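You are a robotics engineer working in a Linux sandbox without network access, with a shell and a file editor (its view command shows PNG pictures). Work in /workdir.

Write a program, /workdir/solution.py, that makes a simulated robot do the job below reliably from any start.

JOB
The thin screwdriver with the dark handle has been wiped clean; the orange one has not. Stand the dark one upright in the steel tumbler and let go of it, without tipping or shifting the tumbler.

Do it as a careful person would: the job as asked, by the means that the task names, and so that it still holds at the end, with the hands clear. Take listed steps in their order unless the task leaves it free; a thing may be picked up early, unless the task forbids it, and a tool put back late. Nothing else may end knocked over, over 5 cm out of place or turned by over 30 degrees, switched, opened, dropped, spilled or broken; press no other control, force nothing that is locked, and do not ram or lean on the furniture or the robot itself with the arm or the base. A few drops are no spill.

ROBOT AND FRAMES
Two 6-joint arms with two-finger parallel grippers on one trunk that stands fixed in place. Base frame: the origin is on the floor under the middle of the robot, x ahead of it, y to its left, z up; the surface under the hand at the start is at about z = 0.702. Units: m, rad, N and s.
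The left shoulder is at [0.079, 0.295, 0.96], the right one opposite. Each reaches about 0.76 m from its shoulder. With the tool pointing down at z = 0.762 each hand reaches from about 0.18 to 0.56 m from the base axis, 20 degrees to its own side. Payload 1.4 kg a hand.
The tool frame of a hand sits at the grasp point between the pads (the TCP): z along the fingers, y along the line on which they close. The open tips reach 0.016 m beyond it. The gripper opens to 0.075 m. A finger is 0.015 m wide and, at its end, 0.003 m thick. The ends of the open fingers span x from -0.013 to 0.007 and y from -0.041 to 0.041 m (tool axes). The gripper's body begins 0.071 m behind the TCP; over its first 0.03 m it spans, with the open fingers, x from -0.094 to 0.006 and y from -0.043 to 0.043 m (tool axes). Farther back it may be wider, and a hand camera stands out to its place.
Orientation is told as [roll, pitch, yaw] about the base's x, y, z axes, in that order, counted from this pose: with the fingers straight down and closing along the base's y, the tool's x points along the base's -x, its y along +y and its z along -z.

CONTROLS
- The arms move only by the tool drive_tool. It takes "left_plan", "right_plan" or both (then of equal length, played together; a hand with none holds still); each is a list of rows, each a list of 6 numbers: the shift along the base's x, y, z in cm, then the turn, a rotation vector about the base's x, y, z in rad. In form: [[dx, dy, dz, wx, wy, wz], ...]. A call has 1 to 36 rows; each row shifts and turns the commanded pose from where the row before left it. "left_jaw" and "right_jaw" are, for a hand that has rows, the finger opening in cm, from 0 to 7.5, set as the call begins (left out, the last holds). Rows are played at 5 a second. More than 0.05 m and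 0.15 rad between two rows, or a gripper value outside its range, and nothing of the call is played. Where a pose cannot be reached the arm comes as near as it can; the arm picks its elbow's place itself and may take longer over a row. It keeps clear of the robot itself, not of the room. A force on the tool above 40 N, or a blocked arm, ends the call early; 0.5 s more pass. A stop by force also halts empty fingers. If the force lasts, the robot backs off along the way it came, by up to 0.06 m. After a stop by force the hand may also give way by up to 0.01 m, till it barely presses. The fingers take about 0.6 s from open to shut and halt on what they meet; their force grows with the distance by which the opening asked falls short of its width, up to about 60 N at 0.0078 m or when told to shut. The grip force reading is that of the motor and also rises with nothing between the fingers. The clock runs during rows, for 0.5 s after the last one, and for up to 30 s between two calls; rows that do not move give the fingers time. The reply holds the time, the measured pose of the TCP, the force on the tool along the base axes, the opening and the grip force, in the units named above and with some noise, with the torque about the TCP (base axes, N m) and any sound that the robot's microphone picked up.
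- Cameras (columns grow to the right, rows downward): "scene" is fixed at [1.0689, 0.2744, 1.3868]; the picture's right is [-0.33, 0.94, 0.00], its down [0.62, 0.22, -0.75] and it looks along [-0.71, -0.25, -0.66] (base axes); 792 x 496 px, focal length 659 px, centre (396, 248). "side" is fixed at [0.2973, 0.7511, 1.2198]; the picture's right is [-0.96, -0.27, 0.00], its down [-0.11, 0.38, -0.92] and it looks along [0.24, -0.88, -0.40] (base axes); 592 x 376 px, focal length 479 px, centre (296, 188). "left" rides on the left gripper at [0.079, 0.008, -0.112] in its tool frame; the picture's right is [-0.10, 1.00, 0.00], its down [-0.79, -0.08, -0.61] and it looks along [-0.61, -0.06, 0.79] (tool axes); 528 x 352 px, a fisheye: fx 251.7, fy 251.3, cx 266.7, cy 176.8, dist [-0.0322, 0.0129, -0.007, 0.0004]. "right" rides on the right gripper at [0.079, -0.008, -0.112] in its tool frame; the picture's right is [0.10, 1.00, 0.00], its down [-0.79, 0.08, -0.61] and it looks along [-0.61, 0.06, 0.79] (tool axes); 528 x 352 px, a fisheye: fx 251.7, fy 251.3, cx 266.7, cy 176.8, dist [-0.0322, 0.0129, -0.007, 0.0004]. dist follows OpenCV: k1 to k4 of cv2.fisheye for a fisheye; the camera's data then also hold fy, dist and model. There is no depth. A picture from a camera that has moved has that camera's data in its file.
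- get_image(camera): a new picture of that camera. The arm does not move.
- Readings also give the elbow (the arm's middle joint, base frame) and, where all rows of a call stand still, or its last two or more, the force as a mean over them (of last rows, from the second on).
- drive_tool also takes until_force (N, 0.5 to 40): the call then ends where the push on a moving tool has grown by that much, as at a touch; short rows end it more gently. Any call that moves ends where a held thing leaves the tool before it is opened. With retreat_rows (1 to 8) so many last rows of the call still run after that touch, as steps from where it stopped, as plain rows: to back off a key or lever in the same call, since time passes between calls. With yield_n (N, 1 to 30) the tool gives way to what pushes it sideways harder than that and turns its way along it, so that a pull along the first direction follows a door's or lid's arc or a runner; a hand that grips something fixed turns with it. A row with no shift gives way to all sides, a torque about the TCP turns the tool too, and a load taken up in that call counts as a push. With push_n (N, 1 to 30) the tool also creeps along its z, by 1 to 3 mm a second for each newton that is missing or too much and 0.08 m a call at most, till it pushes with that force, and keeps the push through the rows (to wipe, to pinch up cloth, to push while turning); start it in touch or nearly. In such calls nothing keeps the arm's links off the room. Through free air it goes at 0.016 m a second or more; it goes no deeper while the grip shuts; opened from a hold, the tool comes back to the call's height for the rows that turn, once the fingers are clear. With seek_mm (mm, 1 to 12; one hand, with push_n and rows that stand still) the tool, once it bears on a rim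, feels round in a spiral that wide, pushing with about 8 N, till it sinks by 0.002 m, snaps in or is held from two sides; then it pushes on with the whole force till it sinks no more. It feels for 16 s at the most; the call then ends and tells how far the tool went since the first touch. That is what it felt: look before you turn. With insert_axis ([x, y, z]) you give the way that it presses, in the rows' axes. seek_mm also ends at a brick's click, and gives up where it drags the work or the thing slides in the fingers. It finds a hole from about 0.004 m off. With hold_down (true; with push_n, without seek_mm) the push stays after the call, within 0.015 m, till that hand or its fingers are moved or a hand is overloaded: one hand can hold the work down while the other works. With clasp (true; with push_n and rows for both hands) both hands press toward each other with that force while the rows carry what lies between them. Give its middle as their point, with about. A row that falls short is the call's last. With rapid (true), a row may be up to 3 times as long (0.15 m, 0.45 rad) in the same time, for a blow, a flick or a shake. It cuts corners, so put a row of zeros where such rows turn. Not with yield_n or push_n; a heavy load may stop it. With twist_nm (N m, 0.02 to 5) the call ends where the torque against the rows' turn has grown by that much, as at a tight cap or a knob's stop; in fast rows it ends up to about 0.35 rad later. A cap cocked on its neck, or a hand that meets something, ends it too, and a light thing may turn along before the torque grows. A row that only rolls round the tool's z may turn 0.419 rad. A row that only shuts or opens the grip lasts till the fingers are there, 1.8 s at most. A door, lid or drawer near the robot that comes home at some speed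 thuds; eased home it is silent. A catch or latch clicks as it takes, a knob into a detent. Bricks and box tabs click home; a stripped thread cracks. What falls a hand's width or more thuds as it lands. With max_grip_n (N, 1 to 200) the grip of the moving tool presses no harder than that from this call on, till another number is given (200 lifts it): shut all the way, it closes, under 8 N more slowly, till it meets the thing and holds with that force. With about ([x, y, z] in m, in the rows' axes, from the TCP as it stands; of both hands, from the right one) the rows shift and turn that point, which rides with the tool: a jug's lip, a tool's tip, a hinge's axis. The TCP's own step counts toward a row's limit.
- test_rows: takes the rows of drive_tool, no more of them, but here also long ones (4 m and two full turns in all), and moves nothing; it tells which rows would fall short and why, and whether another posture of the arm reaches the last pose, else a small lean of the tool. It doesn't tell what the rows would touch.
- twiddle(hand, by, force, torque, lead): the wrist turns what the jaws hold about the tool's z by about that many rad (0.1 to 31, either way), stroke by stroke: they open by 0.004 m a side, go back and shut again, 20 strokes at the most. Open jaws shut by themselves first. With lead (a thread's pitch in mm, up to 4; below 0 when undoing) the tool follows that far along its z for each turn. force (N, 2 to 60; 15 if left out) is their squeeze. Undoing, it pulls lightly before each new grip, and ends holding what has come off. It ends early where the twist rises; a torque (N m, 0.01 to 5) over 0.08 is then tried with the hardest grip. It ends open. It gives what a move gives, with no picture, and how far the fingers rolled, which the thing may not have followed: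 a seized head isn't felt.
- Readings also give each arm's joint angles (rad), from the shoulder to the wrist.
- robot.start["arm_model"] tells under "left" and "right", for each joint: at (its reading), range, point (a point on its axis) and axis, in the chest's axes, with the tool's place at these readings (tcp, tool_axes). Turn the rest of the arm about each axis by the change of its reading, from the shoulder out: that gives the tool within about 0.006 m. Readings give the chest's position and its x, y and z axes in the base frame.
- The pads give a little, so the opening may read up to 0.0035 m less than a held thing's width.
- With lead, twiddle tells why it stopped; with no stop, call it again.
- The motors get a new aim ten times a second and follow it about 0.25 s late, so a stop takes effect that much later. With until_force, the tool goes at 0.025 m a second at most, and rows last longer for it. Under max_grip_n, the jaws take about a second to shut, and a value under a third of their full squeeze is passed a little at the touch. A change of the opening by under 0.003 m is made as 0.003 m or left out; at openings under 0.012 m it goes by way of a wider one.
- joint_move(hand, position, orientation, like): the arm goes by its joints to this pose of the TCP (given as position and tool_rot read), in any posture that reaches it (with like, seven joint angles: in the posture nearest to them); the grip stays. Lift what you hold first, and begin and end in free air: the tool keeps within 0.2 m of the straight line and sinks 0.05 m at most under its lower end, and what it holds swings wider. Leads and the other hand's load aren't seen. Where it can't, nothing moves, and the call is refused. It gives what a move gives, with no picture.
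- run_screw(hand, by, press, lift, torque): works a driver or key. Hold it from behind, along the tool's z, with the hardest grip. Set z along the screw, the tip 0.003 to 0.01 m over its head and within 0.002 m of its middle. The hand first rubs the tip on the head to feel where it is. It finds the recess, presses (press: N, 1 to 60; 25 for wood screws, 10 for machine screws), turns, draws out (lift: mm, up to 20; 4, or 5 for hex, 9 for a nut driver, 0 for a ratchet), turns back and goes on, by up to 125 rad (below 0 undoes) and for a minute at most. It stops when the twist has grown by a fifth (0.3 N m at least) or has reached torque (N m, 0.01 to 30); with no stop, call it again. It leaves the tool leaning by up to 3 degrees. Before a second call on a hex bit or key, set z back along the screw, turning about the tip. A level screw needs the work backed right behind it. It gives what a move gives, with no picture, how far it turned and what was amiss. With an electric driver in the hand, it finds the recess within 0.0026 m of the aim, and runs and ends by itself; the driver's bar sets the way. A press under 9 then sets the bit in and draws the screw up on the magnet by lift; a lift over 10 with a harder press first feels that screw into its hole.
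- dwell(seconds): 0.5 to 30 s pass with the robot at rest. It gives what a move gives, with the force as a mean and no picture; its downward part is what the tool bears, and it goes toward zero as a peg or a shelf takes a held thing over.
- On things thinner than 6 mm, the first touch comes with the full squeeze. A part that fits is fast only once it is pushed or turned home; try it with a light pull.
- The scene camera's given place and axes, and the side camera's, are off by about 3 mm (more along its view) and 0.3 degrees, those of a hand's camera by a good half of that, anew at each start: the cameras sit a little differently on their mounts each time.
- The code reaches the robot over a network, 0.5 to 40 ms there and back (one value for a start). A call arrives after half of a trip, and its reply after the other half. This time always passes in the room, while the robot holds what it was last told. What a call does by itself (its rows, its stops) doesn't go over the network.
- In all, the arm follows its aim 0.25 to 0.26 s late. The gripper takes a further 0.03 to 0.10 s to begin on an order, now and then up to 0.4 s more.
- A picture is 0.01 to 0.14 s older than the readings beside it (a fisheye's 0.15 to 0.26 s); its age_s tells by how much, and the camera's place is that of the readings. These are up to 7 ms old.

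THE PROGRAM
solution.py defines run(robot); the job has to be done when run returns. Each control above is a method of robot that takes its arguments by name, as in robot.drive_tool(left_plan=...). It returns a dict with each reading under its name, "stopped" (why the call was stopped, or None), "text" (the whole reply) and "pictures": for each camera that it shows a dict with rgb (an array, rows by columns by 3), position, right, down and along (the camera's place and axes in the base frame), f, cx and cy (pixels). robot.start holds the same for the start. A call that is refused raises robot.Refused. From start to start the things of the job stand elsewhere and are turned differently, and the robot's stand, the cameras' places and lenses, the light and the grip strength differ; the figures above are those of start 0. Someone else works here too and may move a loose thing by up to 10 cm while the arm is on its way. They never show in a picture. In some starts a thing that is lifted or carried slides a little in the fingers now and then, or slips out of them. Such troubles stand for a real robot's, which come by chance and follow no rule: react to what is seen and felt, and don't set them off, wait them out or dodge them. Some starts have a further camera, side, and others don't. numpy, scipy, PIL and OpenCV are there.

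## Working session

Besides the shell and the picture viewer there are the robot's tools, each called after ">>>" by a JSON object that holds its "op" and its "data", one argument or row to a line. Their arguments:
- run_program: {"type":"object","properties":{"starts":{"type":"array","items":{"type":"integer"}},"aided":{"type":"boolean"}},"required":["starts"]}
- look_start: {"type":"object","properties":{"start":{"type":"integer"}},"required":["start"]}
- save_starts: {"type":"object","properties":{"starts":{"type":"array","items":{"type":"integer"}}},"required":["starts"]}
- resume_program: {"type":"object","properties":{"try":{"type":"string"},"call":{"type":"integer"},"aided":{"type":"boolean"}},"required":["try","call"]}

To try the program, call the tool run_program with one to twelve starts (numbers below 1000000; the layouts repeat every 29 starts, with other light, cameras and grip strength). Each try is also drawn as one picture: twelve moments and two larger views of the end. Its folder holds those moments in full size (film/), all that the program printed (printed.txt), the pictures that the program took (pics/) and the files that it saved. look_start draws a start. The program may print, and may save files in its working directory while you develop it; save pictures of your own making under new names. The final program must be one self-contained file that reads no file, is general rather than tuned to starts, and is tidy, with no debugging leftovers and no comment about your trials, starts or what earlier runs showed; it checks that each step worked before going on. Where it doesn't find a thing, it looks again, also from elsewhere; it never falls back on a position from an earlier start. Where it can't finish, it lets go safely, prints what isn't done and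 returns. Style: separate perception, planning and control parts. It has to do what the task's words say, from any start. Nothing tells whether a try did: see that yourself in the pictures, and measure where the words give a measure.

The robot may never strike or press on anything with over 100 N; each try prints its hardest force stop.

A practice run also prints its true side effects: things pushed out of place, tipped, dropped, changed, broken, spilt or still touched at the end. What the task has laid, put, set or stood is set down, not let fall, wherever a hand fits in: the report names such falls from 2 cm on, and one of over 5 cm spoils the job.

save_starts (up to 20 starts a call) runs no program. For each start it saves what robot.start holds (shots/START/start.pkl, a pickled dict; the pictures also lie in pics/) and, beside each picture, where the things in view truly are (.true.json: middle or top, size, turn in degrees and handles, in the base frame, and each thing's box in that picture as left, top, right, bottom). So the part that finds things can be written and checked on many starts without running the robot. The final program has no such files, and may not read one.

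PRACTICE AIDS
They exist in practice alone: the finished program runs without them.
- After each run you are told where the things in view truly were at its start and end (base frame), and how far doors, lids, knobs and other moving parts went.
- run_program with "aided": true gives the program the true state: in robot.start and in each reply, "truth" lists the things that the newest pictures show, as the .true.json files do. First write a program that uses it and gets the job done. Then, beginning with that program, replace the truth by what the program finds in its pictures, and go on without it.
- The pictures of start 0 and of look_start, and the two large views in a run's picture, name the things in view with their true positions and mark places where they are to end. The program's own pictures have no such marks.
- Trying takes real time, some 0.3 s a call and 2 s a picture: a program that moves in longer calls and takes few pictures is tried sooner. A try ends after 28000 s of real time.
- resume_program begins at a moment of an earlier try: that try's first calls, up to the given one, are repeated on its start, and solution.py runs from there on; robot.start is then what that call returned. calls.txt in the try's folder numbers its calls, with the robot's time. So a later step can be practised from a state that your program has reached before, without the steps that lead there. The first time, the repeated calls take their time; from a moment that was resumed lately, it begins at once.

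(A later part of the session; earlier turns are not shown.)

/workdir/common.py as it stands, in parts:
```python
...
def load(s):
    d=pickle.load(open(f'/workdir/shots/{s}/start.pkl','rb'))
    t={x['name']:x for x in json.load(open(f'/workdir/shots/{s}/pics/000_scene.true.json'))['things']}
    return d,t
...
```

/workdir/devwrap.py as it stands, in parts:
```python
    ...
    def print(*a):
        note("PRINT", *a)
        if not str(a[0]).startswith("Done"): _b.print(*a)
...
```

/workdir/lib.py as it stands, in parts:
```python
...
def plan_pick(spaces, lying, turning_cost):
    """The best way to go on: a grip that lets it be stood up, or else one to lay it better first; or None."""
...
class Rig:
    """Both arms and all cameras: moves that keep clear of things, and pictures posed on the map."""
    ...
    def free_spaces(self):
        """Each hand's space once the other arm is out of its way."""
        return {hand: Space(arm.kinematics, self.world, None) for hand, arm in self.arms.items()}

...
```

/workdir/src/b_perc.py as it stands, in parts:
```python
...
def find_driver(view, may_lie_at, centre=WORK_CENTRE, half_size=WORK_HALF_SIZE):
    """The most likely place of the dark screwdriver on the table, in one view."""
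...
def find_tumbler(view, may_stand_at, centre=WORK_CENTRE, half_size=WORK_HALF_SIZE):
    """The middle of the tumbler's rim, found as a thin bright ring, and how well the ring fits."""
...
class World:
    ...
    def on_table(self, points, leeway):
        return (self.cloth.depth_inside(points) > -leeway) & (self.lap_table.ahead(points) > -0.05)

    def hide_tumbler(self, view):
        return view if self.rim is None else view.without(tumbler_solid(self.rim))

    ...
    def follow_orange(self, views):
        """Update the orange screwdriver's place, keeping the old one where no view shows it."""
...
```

```bash
cd /workdir && mv stat.py runstat.py && rm -rf __pycache__/stat* && cat > moves.py <<'E'
import sys,glob,pickle,numpy as np
for f in sorted(glob.glob(f'runs/{sys.argv[1]}/log.pkl')):
    log=pickle.load(open(f,'rb'))[0]; prev={}; out=[]; w={}
    for i,(n,kw,r) in enumerate(log):
        for h in ('left','right'): w[h]=r.get(h+'_grip_width',w.get(h))
        for x in r.get('truth',[]):
            c=np.array(x['centre']); k=x['name']
            if k in prev and np.linalg.norm(c-prev[k])>0.003 and (k!='thin screwdriver' or min(w.values())>0.02): out.append((i,k,np.round((c-prev[k])*1000).tolist()))
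            prev[k]=c
    print(f.split('/')[1],out)
E
python moves.py '01[34]_*'; python - <<'E'
import pickle
log=pickle.load(open('/workdir/runs/014_start3013/log.pkl','rb'))[0]
print(log[0][2].keys()); print(log[3][2]['text'])
E
```

```text
013_start3001 [(92, 'studded bracket', [58.0, -16.0, 0.0]), (92, 'studded bracket', [50.0, -24.0, 0.0]), (93, 'studded bracket', [-108.0, 40.0, 0.0]), (93, 'studded bracket', [58.0, -16.0, 0.0]), (93, 'studded bracket', [50.0, -24.0, 0.0]), (94, 'studded bracket', [-108.0, 40.0, 0.0]), (94, 'studded bracket', [58.0, -16.0, 0.0]), (94, 'studded bracket', [50.0, -24.0, 0.0]), (95, 'studded bracket', [-108.0, 40.0, 0.0]), (95, 'studded bracket', [58.0, -16.0, 0.0]), (95, 'studded bracket', [50.0, -24.0, 0.0]), (96, 'studded bracket', [-108.0, 40.0, 0.0]), (96, 'studded bracket', [58.0, -16.0, 0.0]), (96, 'studded bracket', [50.0, -24.0, 0.0]), (97, 'studded bracket', [-108.0, 40.0, 0.0]), (97, 'studded bracket', [58.0, -16.0, 0.0]), (97, 'studded bracket', [50.0, -24.0, 0.0]), (98, 'studded bracket', [-108.0, 40.0, 0.0]), (98, 'studded bracket', [58.0, -16.0, 0.0]), (98, 'studded bracket', [50.0, -24.0, 0.0]), (99, 'studded bracket', [-108.0, 40.0, 0.0]), (99, 'studded bracket', [58.0, -16.0, 0.0]), (99, 'studded bracket', [50.0, -24.0, 0.0]), (100, 'studded bracket', [-108.0, 40.0, 0.0]), (100, 'studded bracket', [58.0, -16.0, 0.0]), (100, 'studded bracket', [50.0, -24.0, 0.0]), (101, 'studded bracket', [-108.0, 40.0, 0.0]), (101, 'studded bracket', [58.0, -16.0, 0.0]), (101, 'studded bracket', [50.0, -24.0, 0.0]), (102, 'studded bracket', [-108.0, 40.0, 0.0]), (102, 'studded bracket', [58.0, -16.0, 0.0]), (102, 'studded bracket', [50.0, -24.0, 0.0]), (103, 'studded bracket', [-108.0, 40.0, 0.0]), (103, 'studded bracket', [58.0, -16.0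, 0.0]), (103, 'studded bracket', [50.0, -24.0, 0.0]), (104, 'studded bracket', [-108.0, 40.0, 0.0]), (104, 'studded bracket', [58.0, -16.0, 0.0]), (104, 'studded bracket', [50.0, -24.0, 0.0]), (105, 'studded bracket', [-108.0, 40.0, 0.0]), (105, 'studded bracket', [58.0, -16.0, 0.0]), (105, 'studded bracket', [50.0, -24.0, 0.0]), (106, 'studded bracket', [-108.0, 40.0, 0.0]), (106, 'studded bracket', [58.0, -16.0, 0.0]), (106, 'studded bracket', [50.0, -24.0, 0.0]), (107, 'studded bracket', [-108.0, 40.0, 0.0]), (107, 'studded bracket', [58.0, -16.0, 0.0]), (107, 'studded bracket', [50.0, -24.0, 0.0]), (108, 'studded bracket', [-108.0, 40.0, 0.0]), (108, 'studded bracket', [58.0, -16.0, 0.0]), (108, 'studded bracket', [50.0, -24.0, 0.0]), (109, 'studded bracket', [-108.0, 40.0, 0.0]), (109, 'studded bracket', [58.0, -16.0, 0.0]), (109, 'studded bracket', [50.0, -24.0, 0.0]), (110, 'studded bracket', [-108.0, 40.0, 0.0]), (110, 'studded bracket', [58.0, -16.0, 0.0]), (110, 'studded bracket', [50.0, -24.0, 0.0]), (111, 'studded bracket', [-108.0, 40.0, 0.0]), (111, 'studded bracket', [58.0, -16.0, 0.0]), (111, 'studded bracket', [50.0, -24.0, 0.0]), (112, 'studded bracket', [-108.0, 40.0, 0.0]), (112, 'studded bracket', [58.0, -16.0, 0.0]), (112, 'studded bracket', [50.0, -24.0, 0.0]), (113, 'studded bracket', [-108.0, 40.0, 0.0]), (113, 'studded bracket', [58.0, -16.0, 0.0]), (113, 'studded bracket', [50.0, -24.0, 0.0]), (114, 'studded bracket', [-108.0, 40.0, 0.0]), (114, 'studded bracket', [58.0, -16.0, 0.0]), (114, 'studded bracket', [50.0, -24.0, 0.0]), (115, 'studded bracket', [-108.0, 40.0, 0.0]), (115, 'studded bracket', [58.0, -16.0, 0.0]), (115, 'studded bracket', [50.0, -24.0, 0.0]), (116, 'studded bracket', [-108.0, 40.0, 0.0]), (116, 'studded bracket', [58.0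, -16.0, 0.0]), (116, 'studded bracket', [50.0, -24.0, 0.0]), (117, 'studded bracket', [-108.0, 40.0, 0.0]), (117, 'studded bracket', [58.0, -16.0, 0.0]), (117, 'studded bracket', [50.0, -24.0, 0.0]), (118, 'studded bracket', [-108.0, 40.0, 0.0]), (118, 'studded bracket', [58.0, -16.0, 0.0]), (118, 'studded bracket', [50.0, -24.0, 0.0]), (119, 'studded bracket', [-108.0, 40.0, 0.0]), (119, 'studded bracket', [58.0, -16.0, 0.0]), (120, 'studded bracket', [-58.0, 16.0, 0.0]), (120, 'studded bracket', [58.0, -16.0, 0.0]), (121, 'studded bracket', [-58.0, 16.0, 0.0]), (121, 'studded bracket', [58.0, -16.0, 0.0]), (122, 'studded bracket', [-58.0, 16.0, 0.0]), (122, 'studded bracket', [58.0, -16.0, 0.0]), (123, 'studded bracket', [-58.0, 16.0, 0.0]), (123, 'studded bracket', [58.0, -16.0, 0.0]), (124, 'studded bracket', [-58.0, 16.0, 0.0]), (124, 'studded bracket', [58.0, -16.0, 0.0]), (125, 'studded bracket', [-58.0, 16.0, 0.0]), (125, 'studded bracket', [58.0, -16.0, 0.0]), (126, 'studded bracket', [-58.0, 16.0, 0.0]), (126, 'studded bracket', [58.0, -16.0, 0.0]), (127, 'studded bracket', [-58.0, 16.0, 0.0]), (127, 'studded bracket', [58.0, -16.0, 0.0]), (127, 'studded bracket', [50.0, -24.0, 0.0]), (128, 'studded bracket', [-108.0, 40.0, 0.0]), (128, 'studded bracket', [58.0, -16.0, 0.0]), (128, 'studded bracket', [50.0, -24.0, 0.0]), (129, 'studded bracket', [-108.0, 40.0, 0.0])]
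013_start3002 [(4, 'studded bracket', [58.0, -16.0, 0.0]), (4, 'studded bracket', [-47.0, -92.0, 0.0]), (5, 'studded bracket', [-11.0, 108.0, 0.0]), (5, 'studded bracket', [58.0, -16.0, 0.0]), (5, 'studded bracket', [-47.0, -92.0, 0.0]), (6, 'studded bracket', [-11.0, 108.0, 0.0]), (6, 'studded bracket', [58.0, -16.0, 0.0]), (6, 'studded bracket', [-47.0, -92.0, 0.0]), (7, 'studded bracket', [-11.0, 108.0, 0.0]), (7, 'studded bracket', [58.0, -16.0, 0.0]), (7, 'studded bracket', [-47.0, -92.0, 0.0]), (8, 'studded bracket', [-11.0, 108.0, 0.0]), (8, 'studded bracket', [58.0, -16.0, 0.0]), (8, 'studded bracket', [-47.0, -92.0, 0.0]), (9, 'studded bracket', [-11.0, 108.0, 0.0]), (9, 'studded bracket', [58.0, -16.0, 0.0]), (9, 'studded bracket', [-47.0, -92.0, 0.0]), (10, 'studded bracket', [-11.0, 108.0, 0.0]), (10, 'studded bracket', [58.0, -16.0, 0.0]), (11, 'studded bracket', [-58.0, 16.0, 0.0]), (11, 'studded bracket', [58.0, -16.0, 0.0]), (12, 'studded bracket', [-58.0, 16.0, 0.0]), (12, 'studded bracket', [58.0, -16.0, 0.0]), (13, 'studded bracket', [-58.0, 16.0, 0.0]), (13, 'studded bracket', [58.0, -16.0, 0.0]), (14, 'studded bracket', [-58.0, 16.0, 0.0]), (14, 'studded bracket', [58.0, -16.0, 0.0]), (15, 'studded bracket', [-58.0, 16.0, 0.0]), (27, 'studded bracket', [58.0, -16.0, 0.0]), (27, 'studded bracket', [-47.0, -92.0, 0.0]), (28, 'studded bracket', [-11.0, 108.0, 0.0]), (28, 'studded bracket', [58.0, -16.0, 0.0]), (28, 'studded bracket', [-47.0, -92.0, 0.0]), (29, 'studded bracket', [-11.0, 108.0, 0.0]), (29, 'studded bracket', [58.0, -16.0, 0.0]), (29, 'studded bracket', [-47.0, -92.0, 0.0]), (30, 'studded bracket', [-11.0, 108.0, 0.0]), (30, 'studded bracket', [58.0, -16.0, 0.0]), (30, 'studded bracket', [-47.0, -92.0, 0.0]), (31, 'studded bracket', [-11.0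, 108.0, 0.0]), (31, 'studded bracket', [58.0, -16.0, 0.0]), (32, 'studded bracket', [-58.0, 16.0, 0.0]), (32, 'studded bracket', [58.0, -16.0, 0.0]), (33, 'studded bracket', [-58.0, 16.0, 0.0]), (33, 'studded bracket', [58.0, -16.0, 0.0]), (34, 'studded bracket', [-58.0, 16.0, 0.0]), (34, 'studded bracket', [58.0, -16.0, 0.0]), (35, 'studded bracket', [-58.0, 16.0, 0.0]), (35, 'studded bracket', [58.0, -16.0, 0.0]), (36, 'studded bracket', [-58.0, 16.0, 0.0]), (38, 'studded bracket', [58.0, -16.0, 0.0]), (39, 'studded bracket', [-58.0, 16.0, 0.0]), (39, 'studded bracket', [58.0, -16.0, 0.0]), (40, 'studded bracket', [-58.0, 16.0, 0.0]), (40, 'studded bracket', [58.0, -16.0, 0.0]), (41, 'studded bracket', [-58.0, 16.0, 0.0]), (41, 'studded bracket', [58.0, -16.0, 0.0]), (42, 'studded bracket', [-58.0, 16.0, 0.0]), (42, 'studded bracket', [58.0, -16.0, 0.0]), (43, 'studded bracket', [-58.0, 16.0, 0.0]), (69, 'studded bracket', [58.0, -16.0, 0.0]), (70, 'studded bracket', [-58.0, 16.0, 0.0]), (70, 'studded bracket', [58.0, -16.0, 0.0]), (71, 'studded bracket', [-58.0, 16.0, 0.0]), (71, 'studded bracket', [58.0, -16.0, 0.0]), (72, 'studded bracket', [-58.0, 16.0, 0.0]), (72, 'studded bracket', [58.0, -16.0, 0.0]), (73, 'studded bracket', [-58.0, 16.0, 0.0]), (73, 'studded bracket', [58.0, -16.0, 0.0]), (74, 'studded bracket', [-58.0, 16.0, 0.0]), (74, 'studded bracket', [58.0, -16.0, 0.0])]
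014_start3003 []
014_start3004 [(31, 'studded bracket', [58.0, -16.0, 0.0]), (31, 'studded bracket', [-47.0, -92.0, 0.0]), (32, 'studded bracket', [-11.0, 108.0, 0.0]), (32, 'studded bracket', [58.0, -16.0, 0.0]), (32, 'studded bracket', [-47.0, -92.0, 0.0]), (33, 'studded bracket', [-11.0, 108.0, 0.0]), (33, 'studded bracket', [58.0, -16.0, 0.0]), (33, 'studded bracket', [-47.0, -92.0, 0.0]), (34, 'studded bracket', [-11.0, 108.0, 0.0]), (34, 'studded bracket', [58.0, -16.0, 0.0]), (34, 'studded bracket', [-47.0, -92.0, 0.0]), (35, 'studded bracket', [-11.0, 108.0, 0.0]), (35, 'studded bracket', [58.0, -16.0, 0.0]), (35, 'studded bracket', [-47.0, -92.0, 0.0]), (36, 'studded bracket', [-11.0, 108.0, 0.0]), (36, 'studded bracket', [58.0, -16.0, 0.0]), (36, 'studded bracket', [-47.0, -92.0, 0.0]), (36, 'studded bracket', [98.0, 68.0, 0.0]), (37, 'studded bracket', [-109.0, 40.0, 0.0]), (37, 'studded bracket', [58.0, -16.0, 0.0]), (37, 'studded bracket', [-47.0, -92.0, 0.0]), (37, 'studded bracket', [98.0, 68.0, 0.0]), (38, 'studded bracket', [-109.0, 40.0, 0.0]), (38, 'studded bracket', [58.0, -16.0, 0.0]), (38, 'studded bracket', [-47.0, -92.0, 0.0]), (38, 'studded bracket', [98.0, 68.0, 0.0]), (39, 'studded bracket', [-109.0, 40.0, 0.0]), (39, 'studded bracket', [58.0, -16.0, 0.0]), (39, 'studded bracket', [-47.0, -92.0, 0.0]), (39, 'studded bracket', [98.0, 68.0, 0.0]), (40, 'studded bracket', [-109.0, 40.0, 0.0]), (40, 'studded bracket', [58.0, -16.0, 0.0]), (40, 'studded bracket', [-47.0, -92.0, 0.0]), (40, 'studded bracket', [98.0, 68.0, 0.0]), (41, 'studded bracket', [-109.0, 40.0, 0.0]), (41, 'studded bracket', [58.0, -16.0, 0.0]), (41, 'studded bracket', [-47.0, -92.0, 0.0]), (41, 'studded bracket', [98.0, 68.0, 0.0]), (42, 'studded bracket', [-109.0, 40.0, 0.0]),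 (42, 'studded bracket', [58.0, -16.0, 0.0]), (42, 'studded bracket', [-47.0, -92.0, 0.0]), (42, 'studded bracket', [98.0, 68.0, 0.0]), (43, 'studded bracket', [-109.0, 40.0, 0.0]), (43, 'studded bracket', [58.0, -16.0, 0.0]), (43, 'studded bracket', [-47.0, -92.0, 0.0]), (43, 'studded bracket', [98.0, 68.0, 0.0]), (44, 'studded bracket', [-109.0, 40.0, 0.0]), (44, 'studded bracket', [58.0, -16.0, 0.0]), (44, 'studded bracket', [-47.0, -92.0, 0.0]), (44, 'studded bracket', [98.0, 68.0, 0.0]), (45, 'studded bracket', [-109.0, 40.0, 0.0]), (45, 'studded bracket', [58.0, -16.0, 0.0]), (45, 'studded bracket', [-47.0, -92.0, 0.0]), (45, 'studded bracket', [98.0, 68.0, 0.0]), (46, 'studded bracket', [-109.0, 40.0, 0.0]), (46, 'studded bracket', [58.0, -16.0, 0.0]), (46, 'studded bracket', [-47.0, -92.0, 0.0]), (46, 'studded bracket', [98.0, 68.0, 0.0]), (47, 'studded bracket', [-109.0, 40.0, 0.0]), (47, 'studded bracket', [58.0, -16.0, 0.0]), (47, 'studded bracket', [-47.0, -92.0, 0.0]), (47, 'studded bracket', [98.0, 68.0, 0.0]), (48, 'studded bracket', [-109.0, 40.0, 0.0]), (48, 'studded bracket', [58.0, -16.0, 0.0]), (48, 'studded bracket', [-47.0, -92.0, 0.0]), (48, 'studded bracket', [98.0, 68.0, 0.0]), (49, 'studded bracket', [-109.0, 40.0, 0.0]), (49, 'studded bracket', [58.0, -16.0, 0.0]), (49, 'studded bracket', [-47.0, -92.0, 0.0]), (49, 'studded bracket', [98.0, 68.0, 0.0]), (50, 'studded bracket', [-109.0, 40.0, 0.0]), (50, 'studded bracket', [58.0, -16.0, 0.0]), (50, 'studded bracket', [-47.0, -92.0, 0.0]), (50, 'studded bracket', [98.0, 68.0, 0.0]), (51, 'studded bracket', [-109.0, 40.0, 0.0]), (51, 'studded bracket', [58.0, -16.0, 0.0]), (51, 'studded bracket', [-47.0, -92.0, 0.0]), (51, 'studded bracket', [98.0, 68.0, 0.0]), (52, 'studded bracket', [-109.0, 40.0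, 0.0]), (52, 'studded bracket', [58.0, -16.0, 0.0]), (52, 'studded bracket', [-47.0, -92.0, 0.0]), (52, 'studded bracket', [98.0, 68.0, 0.0]), (53, 'studded bracket', [-109.0, 40.0, 0.0]), (53, 'studded bracket', [58.0, -16.0, 0.0]), (53, 'studded bracket', [-47.0, -92.0, 0.0]), (53, 'studded bracket', [98.0, 68.0, 0.0]), (54, 'studded bracket', [-109.0, 40.0, 0.0]), (54, 'studded bracket', [58.0, -16.0, 0.0]), (54, 'studded bracket', [-47.0, -92.0, 0.0]), (54, 'studded bracket', [98.0, 68.0, 0.0]), (55, 'studded bracket', [-109.0, 40.0, 0.0]), (55, 'studded bracket', [58.0, -16.0, 0.0]), (55, 'studded bracket', [-47.0, -92.0, 0.0]), (55, 'studded bracket', [98.0, 68.0, 0.0]), (56, 'studded bracket', [-109.0, 40.0, 0.0]), (56, 'studded bracket', [58.0, -16.0, 0.0]), (56, 'studded bracket', [-47.0, -92.0, 0.0]), (56, 'studded bracket', [98.0, 68.0, 0.0]), (57, 'studded bracket', [-109.0, 40.0, 0.0]), (57, 'studded bracket', [58.0, -16.0, 0.0]), (57, 'studded bracket', [-47.0, -92.0, 0.0]), (57, 'studded bracket', [98.0, 68.0, 0.0]), (58, 'studded bracket', [-109.0, 40.0, 0.0]), (58, 'studded bracket', [58.0, -16.0, 0.0]), (58, 'studded bracket', [-47.0, -92.0, 0.0]), (58, 'studded bracket', [98.0, 68.0, 0.0]), (59, 'studded bracket', [-109.0, 40.0, 0.0]), (59, 'studded bracket', [58.0, -16.0, 0.0]), (59, 'studded bracket', [-47.0, -92.0, 0.0]), (59, 'studded bracket', [98.0, 68.0, 0.0]), (60, 'studded bracket', [-109.0, 40.0, 0.0]), (60, 'studded bracket', [58.0, -16.0, 0.0]), (60, 'studded bracket', [-47.0, -92.0, 0.0]), (60, 'studded bracket', [98.0, 68.0, 0.0]), (61, 'studded bracket', [-109.0, 40.0, 0.0]), (61, 'studded bracket', [58.0, -16.0, 0.0]), (61, 'studded bracket', [-47.0, -92.0, 0.0]), (61, 'studded bracket', [98.0, 68.0, 0.0]), (62, 'studded bracket', [-109.0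, 40.0, 0.0]), (62, 'studded bracket', [58.0, -16.0, 0.0]), (62, 'studded bracket', [-47.0, -92.0, 0.0]), (62, 'studded bracket', [98.0, 68.0, 0.0]), (63, 'studded bracket', [-109.0, 40.0, 0.0]), (63, 'studded bracket', [58.0, -16.0, 0.0]), (63, 'studded bracket', [-47.0, -92.0, 0.0]), (63, 'studded bracket', [98.0, 68.0, 0.0]), (64, 'studded bracket', [-109.0, 40.0, 0.0]), (64, 'studded bracket', [58.0, -16.0, 0.0]), (64, 'studded bracket', [-47.0, -92.0, 0.0]), (64, 'studded bracket', [98.0, 68.0, 0.0]), (65, 'studded bracket', [-109.0, 40.0, 0.0]), (65, 'studded bracket', [58.0, -16.0, 0.0]), (65, 'studded bracket', [-47.0, -92.0, 0.0]), (65, 'studded bracket', [98.0, 68.0, 0.0]), (66, 'studded bracket', [-109.0, 40.0, 0.0]), (66, 'studded bracket', [58.0, -16.0, 0.0]), (66, 'studded bracket', [-47.0, -92.0, 0.0]), (66, 'studded bracket', [98.0, 68.0, 0.0]), (67, 'studded bracket', [-109.0, 40.0, 0.0]), (67, 'studded bracket', [58.0, -16.0, 0.0]), (67, 'studded bracket', [-47.0, -92.0, 0.0]), (67, 'studded bracket', [98.0, 68.0, 0.0]), (68, 'studded bracket', [-109.0, 40.0, 0.0]), (68, 'studded bracket', [58.0, -16.0, 0.0]), (68, 'studded bracket', [-47.0, -92.0, 0.0]), (68, 'studded bracket', [98.0, 68.0, 0.0]), (69, 'studded bracket', [-109.0, 40.0, 0.0]), (69, 'studded bracket', [58.0, -16.0, 0.0]), (69, 'studded bracket', [-47.0, -92.0, 0.0]), (69, 'studded bracket', [98.0, 68.0, 0.0]), (70, 'studded bracket', [-109.0, 40.0, 0.0]), (70, 'studded bracket', [58.0, -16.0, 0.0]), (70, 'studded bracket', [-47.0, -92.0, 0.0]), (70, 'studded bracket', [98.0, 68.0, 0.0]), (71, 'studded bracket', [-109.0, 40.0, 0.0]), (71, 'studded bracket', [58.0, -16.0, 0.0]), (71, 'studded bracket', [-47.0, -92.0, 0.0]), (71, 'studded bracket', [98.0, 68.0, 0.0]), (72, 'studded bracket',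 [-109.0, 40.0, 0.0]), (72, 'studded bracket', [58.0, -16.0, 0.0]), (72, 'studded bracket', [-47.0, -92.0, 0.0]), (72, 'studded bracket', [98.0, 68.0, 0.0]), (73, 'studded bracket', [-109.0, 40.0, 0.0]), (73, 'studded bracket', [58.0, -16.0, 0.0]), (73, 'studded bracket', [-47.0, -92.0, 0.0]), (73, 'studded bracket', [98.0, 68.0, 0.0]), (74, 'studded bracket', [-109.0, 40.0, 0.0]), (74, 'studded bracket', [58.0, -16.0, 0.0]), (74, 'studded bracket', [-47.0, -92.0, 0.0]), (74, 'studded bracket', [98.0, 68.0, 0.0])]
< truncated lines 5-11 >
...]), (47, 'studded bracket', [-11.0, 108.0, 0.0]), (47, 'studded bracket', [58.0, -15.0, 0.0]), (47, 'studded bracket', [51.0, -25.0, 0.0]), (47, 'studded bracket', [-98.0, -68.0, 0.0]), (48, 'studded bracket', [-11.0, 108.0, 0.0]), (48, 'studded bracket', [58.0, -15.0, 0.0]), (48, 'studded bracket', [51.0, -25.0, 0.0]), (48, 'studded bracket', [-98.0, -68.0, 0.0]), (49, 'studded bracket', [-11.0, 108.0, 0.0]), (49, 'studded bracket', [58.0, -15.0, 0.0]), (49, 'studded bracket', [51.0, -25.0, 0.0]), (49, 'studded bracket', [-98.0, -68.0, 0.0]), (50, 'studded bracket', [-11.0, 108.0, 0.0]), (50, 'studded bracket', [58.0, -15.0, 0.0]), (50, 'studded bracket', [51.0, -25.0, 0.0]), (50, 'studded bracket', [-98.0, -68.0, 0.0]), (51, 'studded bracket', [-11.0, 108.0, 0.0]), (51, 'studded bracket', [58.0, -15.0, 0.0]), (51, 'studded bracket', [51.0, -25.0, 0.0]), (51, 'studded bracket', [-98.0, -68.0, 0.0]), (52, 'studded bracket', [-11.0, 108.0, 0.0]), (52, 'studded bracket', [58.0, -15.0, 0.0]), (52, 'studded bracket', [51.0, -25.0, 0.0]), (52, 'studded bracket', [-98.0, -68.0, 0.0]), (53, 'studded bracket', [-11.0, 108.0, 0.0]), (53, 'studded bracket', [58.0, -15.0, 0.0]), (53, 'studded bracket', [51.0, -25.0, 0.0]), (53, 'studded bracket',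 [-98.0, -68.0, 0.0]), (54, 'studded bracket', [-11.0, 108.0, 0.0]), (54, 'studded bracket', [58.0, -15.0, 0.0]), (54, 'studded bracket', [51.0, -25.0, 0.0]), (54, 'studded bracket', [-98.0, -68.0, 0.0]), (55, 'studded bracket', [-11.0, 108.0, 0.0]), (55, 'studded bracket', [58.0, -15.0, 0.0]), (55, 'studded bracket', [51.0, -25.0, 0.0]), (55, 'studded bracket', [-98.0, -68.0, 0.0]), (56, 'studded bracket', [-11.0, 108.0, 0.0]), (56, 'studded bracket', [58.0, -15.0, 0.0]), (56, 'studded bracket', [51.0, -25.0, 0.0]), (56, 'studded bracket', [-98.0, -68.0, 0.0]), (57, 'studded bracket', [-11.0, 108.0, 0.0]), (57, 'studded bracket', [58.0, -15.0, 0.0]), (57, 'studded bracket', [51.0, -25.0, 0.0]), (57, 'studded bracket', [-98.0, -68.0, 0.0]), (58, 'studded bracket', [-11.0, 108.0, 0.0]), (58, 'studded bracket', [58.0, -15.0, 0.0]), (58, 'studded bracket', [51.0, -25.0, 0.0]), (58, 'studded bracket', [-98.0, -68.0, 0.0]), (59, 'studded bracket', [-11.0, 108.0, 0.0]), (59, 'studded bracket', [58.0, -15.0, 0.0]), (59, 'studded bracket', [51.0, -25.0, 0.0]), (59, 'studded bracket', [-98.0, -68.0, 0.0]), (60, 'studded bracket', [-11.0, 108.0, 0.0]), (60, 'studded bracket', [58.0, -15.0, 0.0]), (60, 'studded bracket', [51.0, -25.0, 0.0]), (60, 'studded bracket', [-98.0, -68.0, 0.0]), (61, 'studded bracket', [-11.0, 108.0, 0.0]), (61, 'studded bracket', [58.0, -15.0, 0.0]), (61, 'studded bracket', [51.0, -25.0, 0.0]), (61, 'studded bracket', [-98.0, -68.0, 0.0]), (62, 'studded bracket', [-11.0, 108.0, 0.0]), (62, 'studded bracket', [58.0, -15.0, 0.0]), (62, 'studded bracket', [51.0, -25.0, 0.0]), (62, 'studded bracket', [-98.0, -68.0, 0.0]), (63, 'studded bracket', [-11.0, 108.0, 0.0]), (63, 'studded bracket', [58.0, -15.0, 0.0]), (63, 'studded bracket', [51.0, -25.0, 0.0]), (63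, 'studded bracket', [-98.0, -68.0, 0.0]), (64, 'studded bracket', [-11.0, 108.0, 0.0]), (64, 'studded bracket', [58.0, -15.0, 0.0]), (64, 'studded bracket', [51.0, -25.0, 0.0]), (64, 'studded bracket', [-98.0, -68.0, 0.0]), (65, 'studded bracket', [-11.0, 108.0, 0.0]), (65, 'studded bracket', [58.0, -15.0, 0.0]), (65, 'studded bracket', [51.0, -25.0, 0.0]), (65, 'studded bracket', [-98.0, -68.0, 0.0]), (66, 'studded bracket', [-11.0, 108.0, 0.0]), (66, 'studded bracket', [58.0, -15.0, 0.0]), (66, 'studded bracket', [51.0, -25.0, 0.0]), (66, 'studded bracket', [-98.0, -68.0, 0.0]), (67, 'studded bracket', [-11.0, 108.0, 0.0]), (67, 'studded bracket', [58.0, -15.0, 0.0]), (67, 'studded bracket', [51.0, -25.0, 0.0]), (67, 'studded bracket', [-98.0, -68.0, 0.0]), (68, 'studded bracket', [-11.0, 108.0, 0.0]), (68, 'studded bracket', [58.0, -15.0, 0.0]), (68, 'studded bracket', [51.0, -25.0, 0.0]), (68, 'studded bracket', [-98.0, -68.0, 0.0]), (69, 'studded bracket', [-11.0, 108.0, 0.0]), (69, 'studded bracket', [58.0, -15.0, 0.0]), (69, 'studded bracket', [51.0, -25.0, 0.0]), (69, 'studded bracket', [-98.0, -68.0, 0.0]), (70, 'studded bracket', [-11.0, 108.0, 0.0]), (70, 'studded bracket', [58.0, -15.0, 0.0]), (70, 'studded bracket', [51.0, -25.0, 0.0]), (70, 'studded bracket', [-98.0, -68.0, 0.0]), (71, 'studded bracket', [-11.0, 108.0, 0.0]), (71, 'studded bracket', [58.0, -15.0, 0.0]), (71, 'studded bracket', [51.0, -25.0, 0.0]), (71, 'studded bracket', [-98.0, -68.0, 0.0]), (72, 'studded bracket', [-11.0, 108.0, 0.0]), (72, 'studded bracket', [58.0, -15.0, 0.0]), (72, 'studded bracket', [51.0, -25.0, 0.0]), (72, 'studded bracket', [-98.0, -68.0, 0.0]), (73, 'studded bracket', [-11.0, 108.0, 0.0]), (73, 'studded bracket', [58.0, -15.0, 0.0]), (73, 'studded bracket', [51.0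, -25.0, 0.0]), (73, 'studded bracket', [-98.0, -68.0, 0.0]), (74, 'studded bracket', [-11.0, 108.0, 0.0]), (74, 'studded bracket', [58.0, -15.0, 0.0]), (74, 'studded bracket', [51.0, -25.0, 0.0]), (74, 'studded bracket', [-98.0, -68.0, 0.0]), (75, 'studded bracket', [-11.0, 108.0, 0.0]), (75, 'studded bracket', [58.0, -15.0, 0.0]), (75, 'studded bracket', [51.0, -25.0, 0.0]), (75, 'studded bracket', [-98.0, -68.0, 0.0]), (76, 'studded bracket', [-11.0, 108.0, 0.0]), (76, 'studded bracket', [58.0, -15.0, 0.0]), (76, 'studded bracket', [51.0, -25.0, 0.0]), (76, 'studded bracket', [-98.0, -68.0, 0.0]), (77, 'studded bracket', [-11.0, 108.0, 0.0]), (77, 'studded bracket', [58.0, -15.0, 0.0]), (77, 'studded bracket', [51.0, -25.0, 0.0]), (77, 'studded bracket', [-98.0, -68.0, 0.0])]
014_start3012 [(33, 'studded bracket', [58.0, -16.0, 0.0]), (34, 'studded bracket', [-58.0, 16.0, 0.0]), (34, 'studded bracket', [58.0, -16.0, 0.0]), (35, 'studded bracket', [-58.0, 16.0, 0.0]), (35, 'studded bracket', [58.0, -16.0, 0.0]), (36, 'studded bracket', [-58.0, 16.0, 0.0]), (36, 'studded bracket', [58.0, -16.0, 0.0]), (37, 'studded bracket', [-58.0, 16.0, 0.0]), (37, 'studded bracket', [58.0, -16.0, 0.0]), (38, 'studded bracket', [-58.0, 16.0, 0.0]), (38, 'studded bracket', [58.0, -16.0, 0.0]), (39, 'studded bracket', [-58.0, 16.0, 0.0]), (39, 'studded bracket', [58.0, -16.0, 0.0]), (39, 'studded bracket', [50.0, -24.0, 0.0]), (40, 'studded bracket', [-108.0, 40.0, 0.0]), (40, 'studded bracket', [58.0, -16.0, 0.0]), (40, 'studded bracket', [50.0, -24.0, 0.0]), (41, 'studded bracket', [-108.0, 40.0, 0.0]), (41, 'studded bracket', [58.0, -16.0, 0.0]), (41, 'studded bracket', [50.0, -24.0, 0.0]), (42, 'studded bracket', [-108.0, 40.0, 0.0]), (42, 'studded bracket', [58.0, -16.0, 0.0]), (42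, 'studded bracket', [50.0, -24.0, 0.0]), (43, 'studded bracket', [-108.0, 40.0, 0.0]), (43, 'studded bracket', [58.0, -16.0, 0.0]), (43, 'studded bracket', [50.0, -24.0, 0.0]), (44, 'studded bracket', [-108.0, 40.0, 0.0]), (44, 'studded bracket', [58.0, -16.0, 0.0]), (44, 'studded bracket', [50.0, -24.0, 0.0]), (45, 'studded bracket', [-108.0, 40.0, 0.0]), (45, 'studded bracket', [58.0, -16.0, 0.0]), (45, 'studded bracket', [50.0, -24.0, 0.0]), (46, 'studded bracket', [-108.0, 40.0, 0.0]), (46, 'studded bracket', [58.0, -16.0, 0.0]), (46, 'studded bracket', [50.0, -24.0, 0.0]), (47, 'studded bracket', [-108.0, 40.0, 0.0]), (47, 'studded bracket', [58.0, -16.0, 0.0]), (47, 'studded bracket', [50.0, -24.0, 0.0]), (48, 'studded bracket', [-108.0, 40.0, 0.0]), (48, 'studded bracket', [58.0, -16.0, 0.0]), (48, 'studded bracket', [50.0, -24.0, 0.0]), (49, 'studded bracket', [-108.0, 40.0, 0.0]), (49, 'studded bracket', [58.0, -16.0, 0.0]), (49, 'studded bracket', [50.0, -24.0, 0.0]), (50, 'studded bracket', [-108.0, 40.0, 0.0]), (50, 'studded bracket', [58.0, -16.0, 0.0]), (50, 'studded bracket', [50.0, -24.0, 0.0]), (51, 'studded bracket', [-108.0, 40.0, 0.0]), (51, 'studded bracket', [58.0, -16.0, 0.0]), (51, 'studded bracket', [50.0, -24.0, 0.0]), (52, 'studded bracket', [-108.0, 40.0, 0.0]), (52, 'studded bracket', [58.0, -16.0, 0.0]), (52, 'studded bracket', [50.0, -24.0, 0.0]), (53, 'studded bracket', [-108.0, 40.0, 0.0]), (53, 'studded bracket', [58.0, -16.0, 0.0]), (53, 'studded bracket', [50.0, -24.0, 0.0]), (54, 'studded bracket', [-108.0, 40.0, 0.0]), (54, 'studded bracket', [58.0, -16.0, 0.0]), (54, 'studded bracket', [50.0, -24.0, 0.0]), (55, 'studded bracket', [-108.0, 40.0, 0.0]), (55, 'studded bracket', [58.0, -16.0, 0.0]), (55, 'studded bracket', [50.0, -24.0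, 0.0]), (56, 'studded bracket', [-108.0, 40.0, 0.0]), (56, 'studded bracket', [58.0, -16.0, 0.0]), (56, 'studded bracket', [50.0, -24.0, 0.0]), (57, 'studded bracket', [-108.0, 40.0, 0.0]), (57, 'studded bracket', [58.0, -16.0, 0.0]), (57, 'studded bracket', [50.0, -24.0, 0.0]), (58, 'studded bracket', [-108.0, 40.0, 0.0]), (58, 'studded bracket', [58.0, -16.0, 0.0]), (58, 'studded bracket', [50.0, -24.0, 0.0]), (59, 'studded bracket', [-108.0, 40.0, 0.0]), (59, 'studded bracket', [58.0, -16.0, 0.0]), (59, 'studded bracket', [50.0, -24.0, 0.0]), (60, 'studded bracket', [-108.0, 40.0, 0.0]), (60, 'studded bracket', [58.0, -16.0, 0.0]), (60, 'studded bracket', [50.0, -24.0, 0.0]), (61, 'studded bracket', [-108.0, 40.0, 0.0]), (61, 'studded bracket', [58.0, -16.0, 0.0]), (61, 'studded bracket', [50.0, -24.0, 0.0]), (62, 'studded bracket', [-108.0, 40.0, 0.0]), (62, 'studded bracket', [58.0, -16.0, 0.0]), (62, 'studded bracket', [50.0, -24.0, 0.0]), (63, 'studded bracket', [-108.0, 40.0, 0.0]), (63, 'studded bracket', [58.0, -16.0, 0.0]), (63, 'studded bracket', [50.0, -24.0, 0.0]), (64, 'studded bracket', [-108.0, 40.0, 0.0]), (64, 'studded bracket', [58.0, -16.0, 0.0]), (64, 'studded bracket', [50.0, -24.0, 0.0]), (65, 'studded bracket', [-108.0, 40.0, 0.0]), (65, 'studded bracket', [58.0, -16.0, 0.0]), (65, 'studded bracket', [50.0, -24.0, 0.0]), (66, 'studded bracket', [-108.0, 40.0, 0.0]), (66, 'studded bracket', [58.0, -16.0, 0.0]), (66, 'studded bracket', [50.0, -24.0, 0.0]), (67, 'studded bracket', [-108.0, 40.0, 0.0]), (67, 'studded bracket', [58.0, -16.0, 0.0]), (67, 'studded bracket', [50.0, -24.0, 0.0]), (68, 'studded bracket', [-108.0, 40.0, 0.0]), (68, 'studded bracket', [58.0, -16.0, 0.0]), (68, 'studded bracket', [50.0, -24.0, 0.0]), (69, 'studded bracket',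 [-108.0, 40.0, 0.0]), (69, 'studded bracket', [58.0, -16.0, 0.0]), (69, 'studded bracket', [50.0, -24.0, 0.0]), (70, 'studded bracket', [-108.0, 40.0, 0.0]), (70, 'studded bracket', [58.0, -16.0, 0.0]), (70, 'studded bracket', [50.0, -24.0, 0.0]), (71, 'studded bracket', [-108.0, 40.0, 0.0]), (71, 'studded bracket', [58.0, -16.0, 0.0]), (71, 'studded bracket', [50.0, -24.0, 0.0]), (72, 'studded bracket', [-108.0, 40.0, 0.0]), (72, 'studded bracket', [58.0, -16.0, 0.0]), (72, 'studded bracket', [50.0, -24.0, 0.0]), (73, 'studded bracket', [-108.0, 40.0, 0.0]), (73, 'studded bracket', [58.0, -16.0, 0.0]), (73, 'studded bracket', [50.0, -24.0, 0.0]), (74, 'studded bracket', [-108.0, 40.0, 0.0]), (74, 'studded bracket', [58.0, -16.0, 0.0]), (74, 'studded bracket', [50.0, -24.0, 0.0]), (75, 'studded bracket', [-108.0, 40.0, 0.0]), (75, 'studded bracket', [58.0, -16.0, 0.0]), (75, 'studded bracket', [50.0, -24.0, 0.0]), (76, 'studded bracket', [-108.0, 40.0, 0.0]), (76, 'studded bracket', [58.0, -16.0, 0.0]), (76, 'studded bracket', [50.0, -24.0, 0.0]), (77, 'studded bracket', [-108.0, 40.0, 0.0]), (77, 'studded bracket', [58.0, -16.0, 0.0]), (78, 'studded bracket', [-58.0, 16.0, 0.0]), (78, 'studded bracket', [58.0, -16.0, 0.0]), (79, 'studded bracket', [-58.0, 16.0, 0.0]), (79, 'studded bracket', [58.0, -16.0, 0.0]), (80, 'studded bracket', [-58.0, 16.0, 0.0]), (80, 'studded bracket', [58.0, -16.0, 0.0])]
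014_start3013 []
014_start3014 [(38, 'studded bracket', [57.0, -16.0, 0.0]), (39, 'studded bracket', [-57.0, 16.0, 0.0]), (39, 'studded bracket', [57.0, -16.0, 0.0]), (40, 'studded bracket', [-57.0, 16.0, 0.0]), (40, 'studded bracket', [57.0, -16.0, 0.0]), (41, 'studded bracket', [-57.0, 16.0, 0.0]), (41, 'studded bracket', [57.0, -16.0, 0.0]), (42, 'studded bracket', [-57.0, 16.0, 0.0]), (42, 'studded bracket', [57.0, -16.0, 0.0]), (43, 'studded bracket', [-57.0, 16.0, 0.0]), (43, 'studded bracket', [57.0, -16.0, 0.0]), (44, 'studded bracket', [-57.0, 16.0, 0.0]), (44, 'studded bracket', [57.0, -16.0, 0.0]), (45, 'studded bracket', [-57.0, 16.0, 0.0]), (45, 'studded bracket', [57.0, -16.0, 0.0]), (46, 'studded bracket', [-57.0, 16.0, 0.0]), (46, 'studded bracket', [57.0, -16.0, 0.0]), (47, 'studded bracket', [-57.0, 16.0, 0.0]), (47, 'studded bracket', [57.0, -16.0, 0.0]), (48, 'studded bracket', [-57.0, 16.0, 0.0]), (48, 'studded bracket', [57.0, -16.0, 0.0]), (49, 'studded bracket', [-57.0, 16.0, 0.0]), (49, 'studded bracket', [57.0, -16.0, 0.0]), (50, 'studded bracket', [-57.0, 16.0, 0.0]), (50, 'studded bracket', [57.0, -16.0, 0.0]), (51, 'studded bracket', [-57.0, 16.0, 0.0]), (77, 'studded bracket', [57.0, -16.0, 0.0]), (78, 'studded bracket', [-57.0, 16.0, 0.0]), (78, 'studded bracket', [57.0, -16.0, 0.0]), (79, 'studded bracket', [-57.0, 16.0, 0.0])]
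dict_keys(['stopped', 'text', 'time', 'left_position', 'left_tool_rot', 'left_force', 'left_moment', 'left_grip_width', 'left_gripper_force', 'left_joint angles', 'left_elbow', 'right_position', 'right_tool_rot', 'right_force', 'right_moment', 'right_grip_width', 'right_gripper_force', 'right_joint angles', 'right_elbow', 'chest position', 'chest axes', 'truth', 'pictures', 'arm_model'])
time: 31.4
left_position: [0.2576, 0.4529, 1.0272]
left_tool_rot: [0.007, -0.242, 0.59]
left_force: [2.8, 0.7, 2.2]
left_mean force: [2.28, 0.81, 1.6]
left_moment: [0.04, 0.04, 0.05]
left_grip_width: 0.0752
left_gripper_force: 0.1
left_joint angles: [-0.654, -0.124, 0.0, 1.738, 1.285, 1.562, -0.063]
left_elbow: [0.0501, 0.292, 1.2221]
right_position: [0.3025, -0.1343, 0.9939]
right_tool_rot: [0.002, 0.012, 0.005]
right_force: [-0.8, 0.9, 0.5]
right_mean force: [0.24, 0.13, -0.62]
right_moment: [-0.01, 0.0, 0.0]
right_grip_width: 0.0752
right_gripper_force: 0.1
right_joint angles: [0.522, 0.237, 0.0, 1.504, 1.408, 1.564, 0.517]
right_elbow: [0.131, -0.2589, 1.217]
right joints allow a turn about the tool's z of: [1.571, -2.618]
chest position: [0.0002, -0.0001, 0.96]
chest axes: [[1.0, 0.0, 0.0], [0.0, 1.0, 0.0], [0.0, 0.0, 1.0]]
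```

```bash
cd /workdir && cat > t_start.py <<'E'
import sys,pickle,numpy as np,lib
from common import load
from multiprocessing import Pool
import cv2; cv2.setNumThreads(1)
def one(s):
    d,t=load(s); out=[]
    for noside in (0,1):
        class R: start=dict(d)
        if noside: R.start['pictures']={k:v for k,v in d['pictures'].items() if k!='side'}
        rig=lib.Rig(R); w=rig.world; V=rig.first_views
        T=[lib.find_tumbler(v,lambda p:w.on_table(p,.15)) for v in V]
        w.rim=max(T,key=lambda f:f[1])[0]
        D=[lib.find_driver(w.hide_tumbler(v),lambda p:w.on_table(p,.1)) for v in V]
        ct=np.array(t['steel tumbler']['centre'])[:2]; cd=np.array(t['thin screwdriver']['centre'])[:2]
        f=lambda p,sc,c:'%s%.2f'%('+' if np.linalg.norm(p[:2]-c)<.035 else '-',sc)
        w.follow_orange(V); p=lib.plan_pick(rig.free_spaces(),max(D,key=lambda x:x.score),3.0)
        out.append('T '+' '.join(f(p,sc,ct) for p,sc in T)+' D '+' '.join(f(x.middle,x.score,cd) for x in D)+' %s %s'%(w.lap_table.found,p and (p.hand[0],round(float(p.cost),1),p.to_turn)))
    return f'{s} '+' || '.join(out)
if __name__=='__main__':
    with Pool(2) as P:
        for r in P.imap(one,range(40)): print(r,flush=True)
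E
OMP_NUM_THREADS=1 timeout 570 python t_start.py > o1.txt; cat o1.txt
```

```text
0 T +0.77 +0.71 -0.24 -0.18 D +0.80 +0.83 +0.77 -0.43 True ('l', 0.7, False) || T +0.77 -0.24 -0.18 D +0.80 +0.77 -0.43 True ('l', 0.7, False)
1 T +0.74 +0.85 +0.40 +0.30 D +0.75 +0.70 -0.40 -0.55 True ('r', 4.1, True) || T +0.74 +0.40 +0.30 D +0.75 -0.40 -0.55 True ('r', 4.7, True)
2 T +0.78 +0.72 +0.45 -0.23 D +0.83 -0.16 +0.89 +0.87 True ('r', 0.0, False) || T +0.78 +0.45 -0.23 D +0.83 +0.89 +0.87 True ('r', 0.0, False)
3 T +0.83 +0.65 +0.50 +0.36 D -0.46 +0.55 +0.95 +0.65 True ('r', 0.8, False) || T +0.83 +0.50 +0.36 D -0.46 +0.95 +0.65 True ('r', 0.8, False)
4 T +0.73 +0.85 +0.23 -0.20 D +0.85 +0.75 -0.49 +0.81 True ('r', 3.8, True) || T +0.73 +0.23 -0.20 D +0.85 -0.49 +0.81 True ('r', 3.8, True)
5 T +0.68 +0.49 +0.43 -0.20 D +0.93 +0.65 +0.91 +0.91 True ('r', 3.3, True) || T +0.68 +0.43 -0.20 D +0.93 +0.91 +0.91 True ('r', 3.3, True)
6 T +0.85 +0.41 +0.41 -0.23 D +0.86 +0.91 -0.48 +0.80 True ('r', 3.5, True) || T +0.85 +0.41 -0.23 D +0.86 -0.48 +0.80 True ('r', 3.8, True)
7 T +0.77 +0.33 +0.35 -0.27 D +0.84 +0.84 +0.70 +0.88 True ('r', 3.2, True) || T +0.77 +0.35 -0.27 D +0.84 +0.70 +0.88 True ('r', 3.2, True)
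8 T +0.85 +0.45 +0.21 -0.27 D +0.84 +0.88 +0.87 -0.38 True ('l', 0.5, False) || T +0.85 +0.21 -0.27 D +0.84 +0.87 -0.38 True ('l', 0.5, False)
9 T +0.85 +0.26 +0.45 -0.25 D +0.89 +0.65 +0.81 +0.86 True ('r', 3.4, True) || T +0.85 +0.45 -0.25 D +0.89 +0.81 +0.86 True ('r', 3.4, True)
10 T +0.60 +0.54 +0.33 -0.20 D +0.95 +0.76 -0.39 +0.50 True ('r', 2.8, False) || T +0.60 +0.33 -0.20 D +0.95 -0.39 +0.50 True ('r', 2.9, False)
11 T +0.71 +0.67 -0.22 -0.23 D +0.80 -0.49 +0.86 +0.85 True ('r', 0.0, False) || T +0.71 -0.22 -0.23 D +0.80 +0.86 +0.85 True ('r', 0.3, False)
12 T +0.74 +0.58 +0.44 -0.24 D +0.95 +0.86 -0.53 +0.93 True ('r', 3.2, True) || T +0.74 +0.44 -0.24 D +0.95 -0.53 +0.93 True ('r', 3.2, True)
13 T +0.76 +0.80 +0.21 -0.25 D +0.87 +0.79 +0.88 +0.90 True ('r', 1.1, False) || T +0.76 +0.21 -0.25 D +0.87 +0.88 +0.90 True ('r', 1.3, False)
14 T +0.72 +0.64 -0.21 -0.21 D +0.92 +0.74 -0.38 -0.51 True ('l', 3.5, True) || T +0.72 -0.21 -0.21 D +0.92 -0.38 -0.51 True ('l', 3.5, True)
15 T +0.83 +0.77 +0.47 -0.20 D +0.88 +0.51 +0.79 +0.80 True ('r', 2.7, False) || T +0.83 +0.47 -0.20 D +0.88 +0.79 +0.80 True ('r', 2.7, False)
16 T +0.85 +0.69 +0.44 +0.19 D +0.73 +0.73 +0.91 +0.69 True ('l', 1.5, False) || T +0.85 +0.44 +0.19 D +0.73 +0.91 +0.69 True ('l', 1.5, False)
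17 T +0.75 +0.44 -0.20 -0.24 D +0.82 +0.69 +0.66 +0.69 True ('r', 1.1, False) || T +0.75 -0.20 -0.24 D +0.82 +0.66 +0.69 True ('r', 1.5, False)
18 T +0.86 +0.83 -0.27 -0.26 D +0.81 +0.75 +0.90 +0.88 True ('r', 0.8, False) || T +0.86 -0.27 -0.26 D +0.81 +0.90 +0.88 True ('r', 0.8, False)
19 T +0.67 +0.82 +0.31 -0.22 D +0.89 +0.71 -0.39 +0.60 True ('l', 1.3, False) || T +0.67 +0.31 -0.22 D +0.89 -0.39 +0.60 True ('l', 1.7, False)
```

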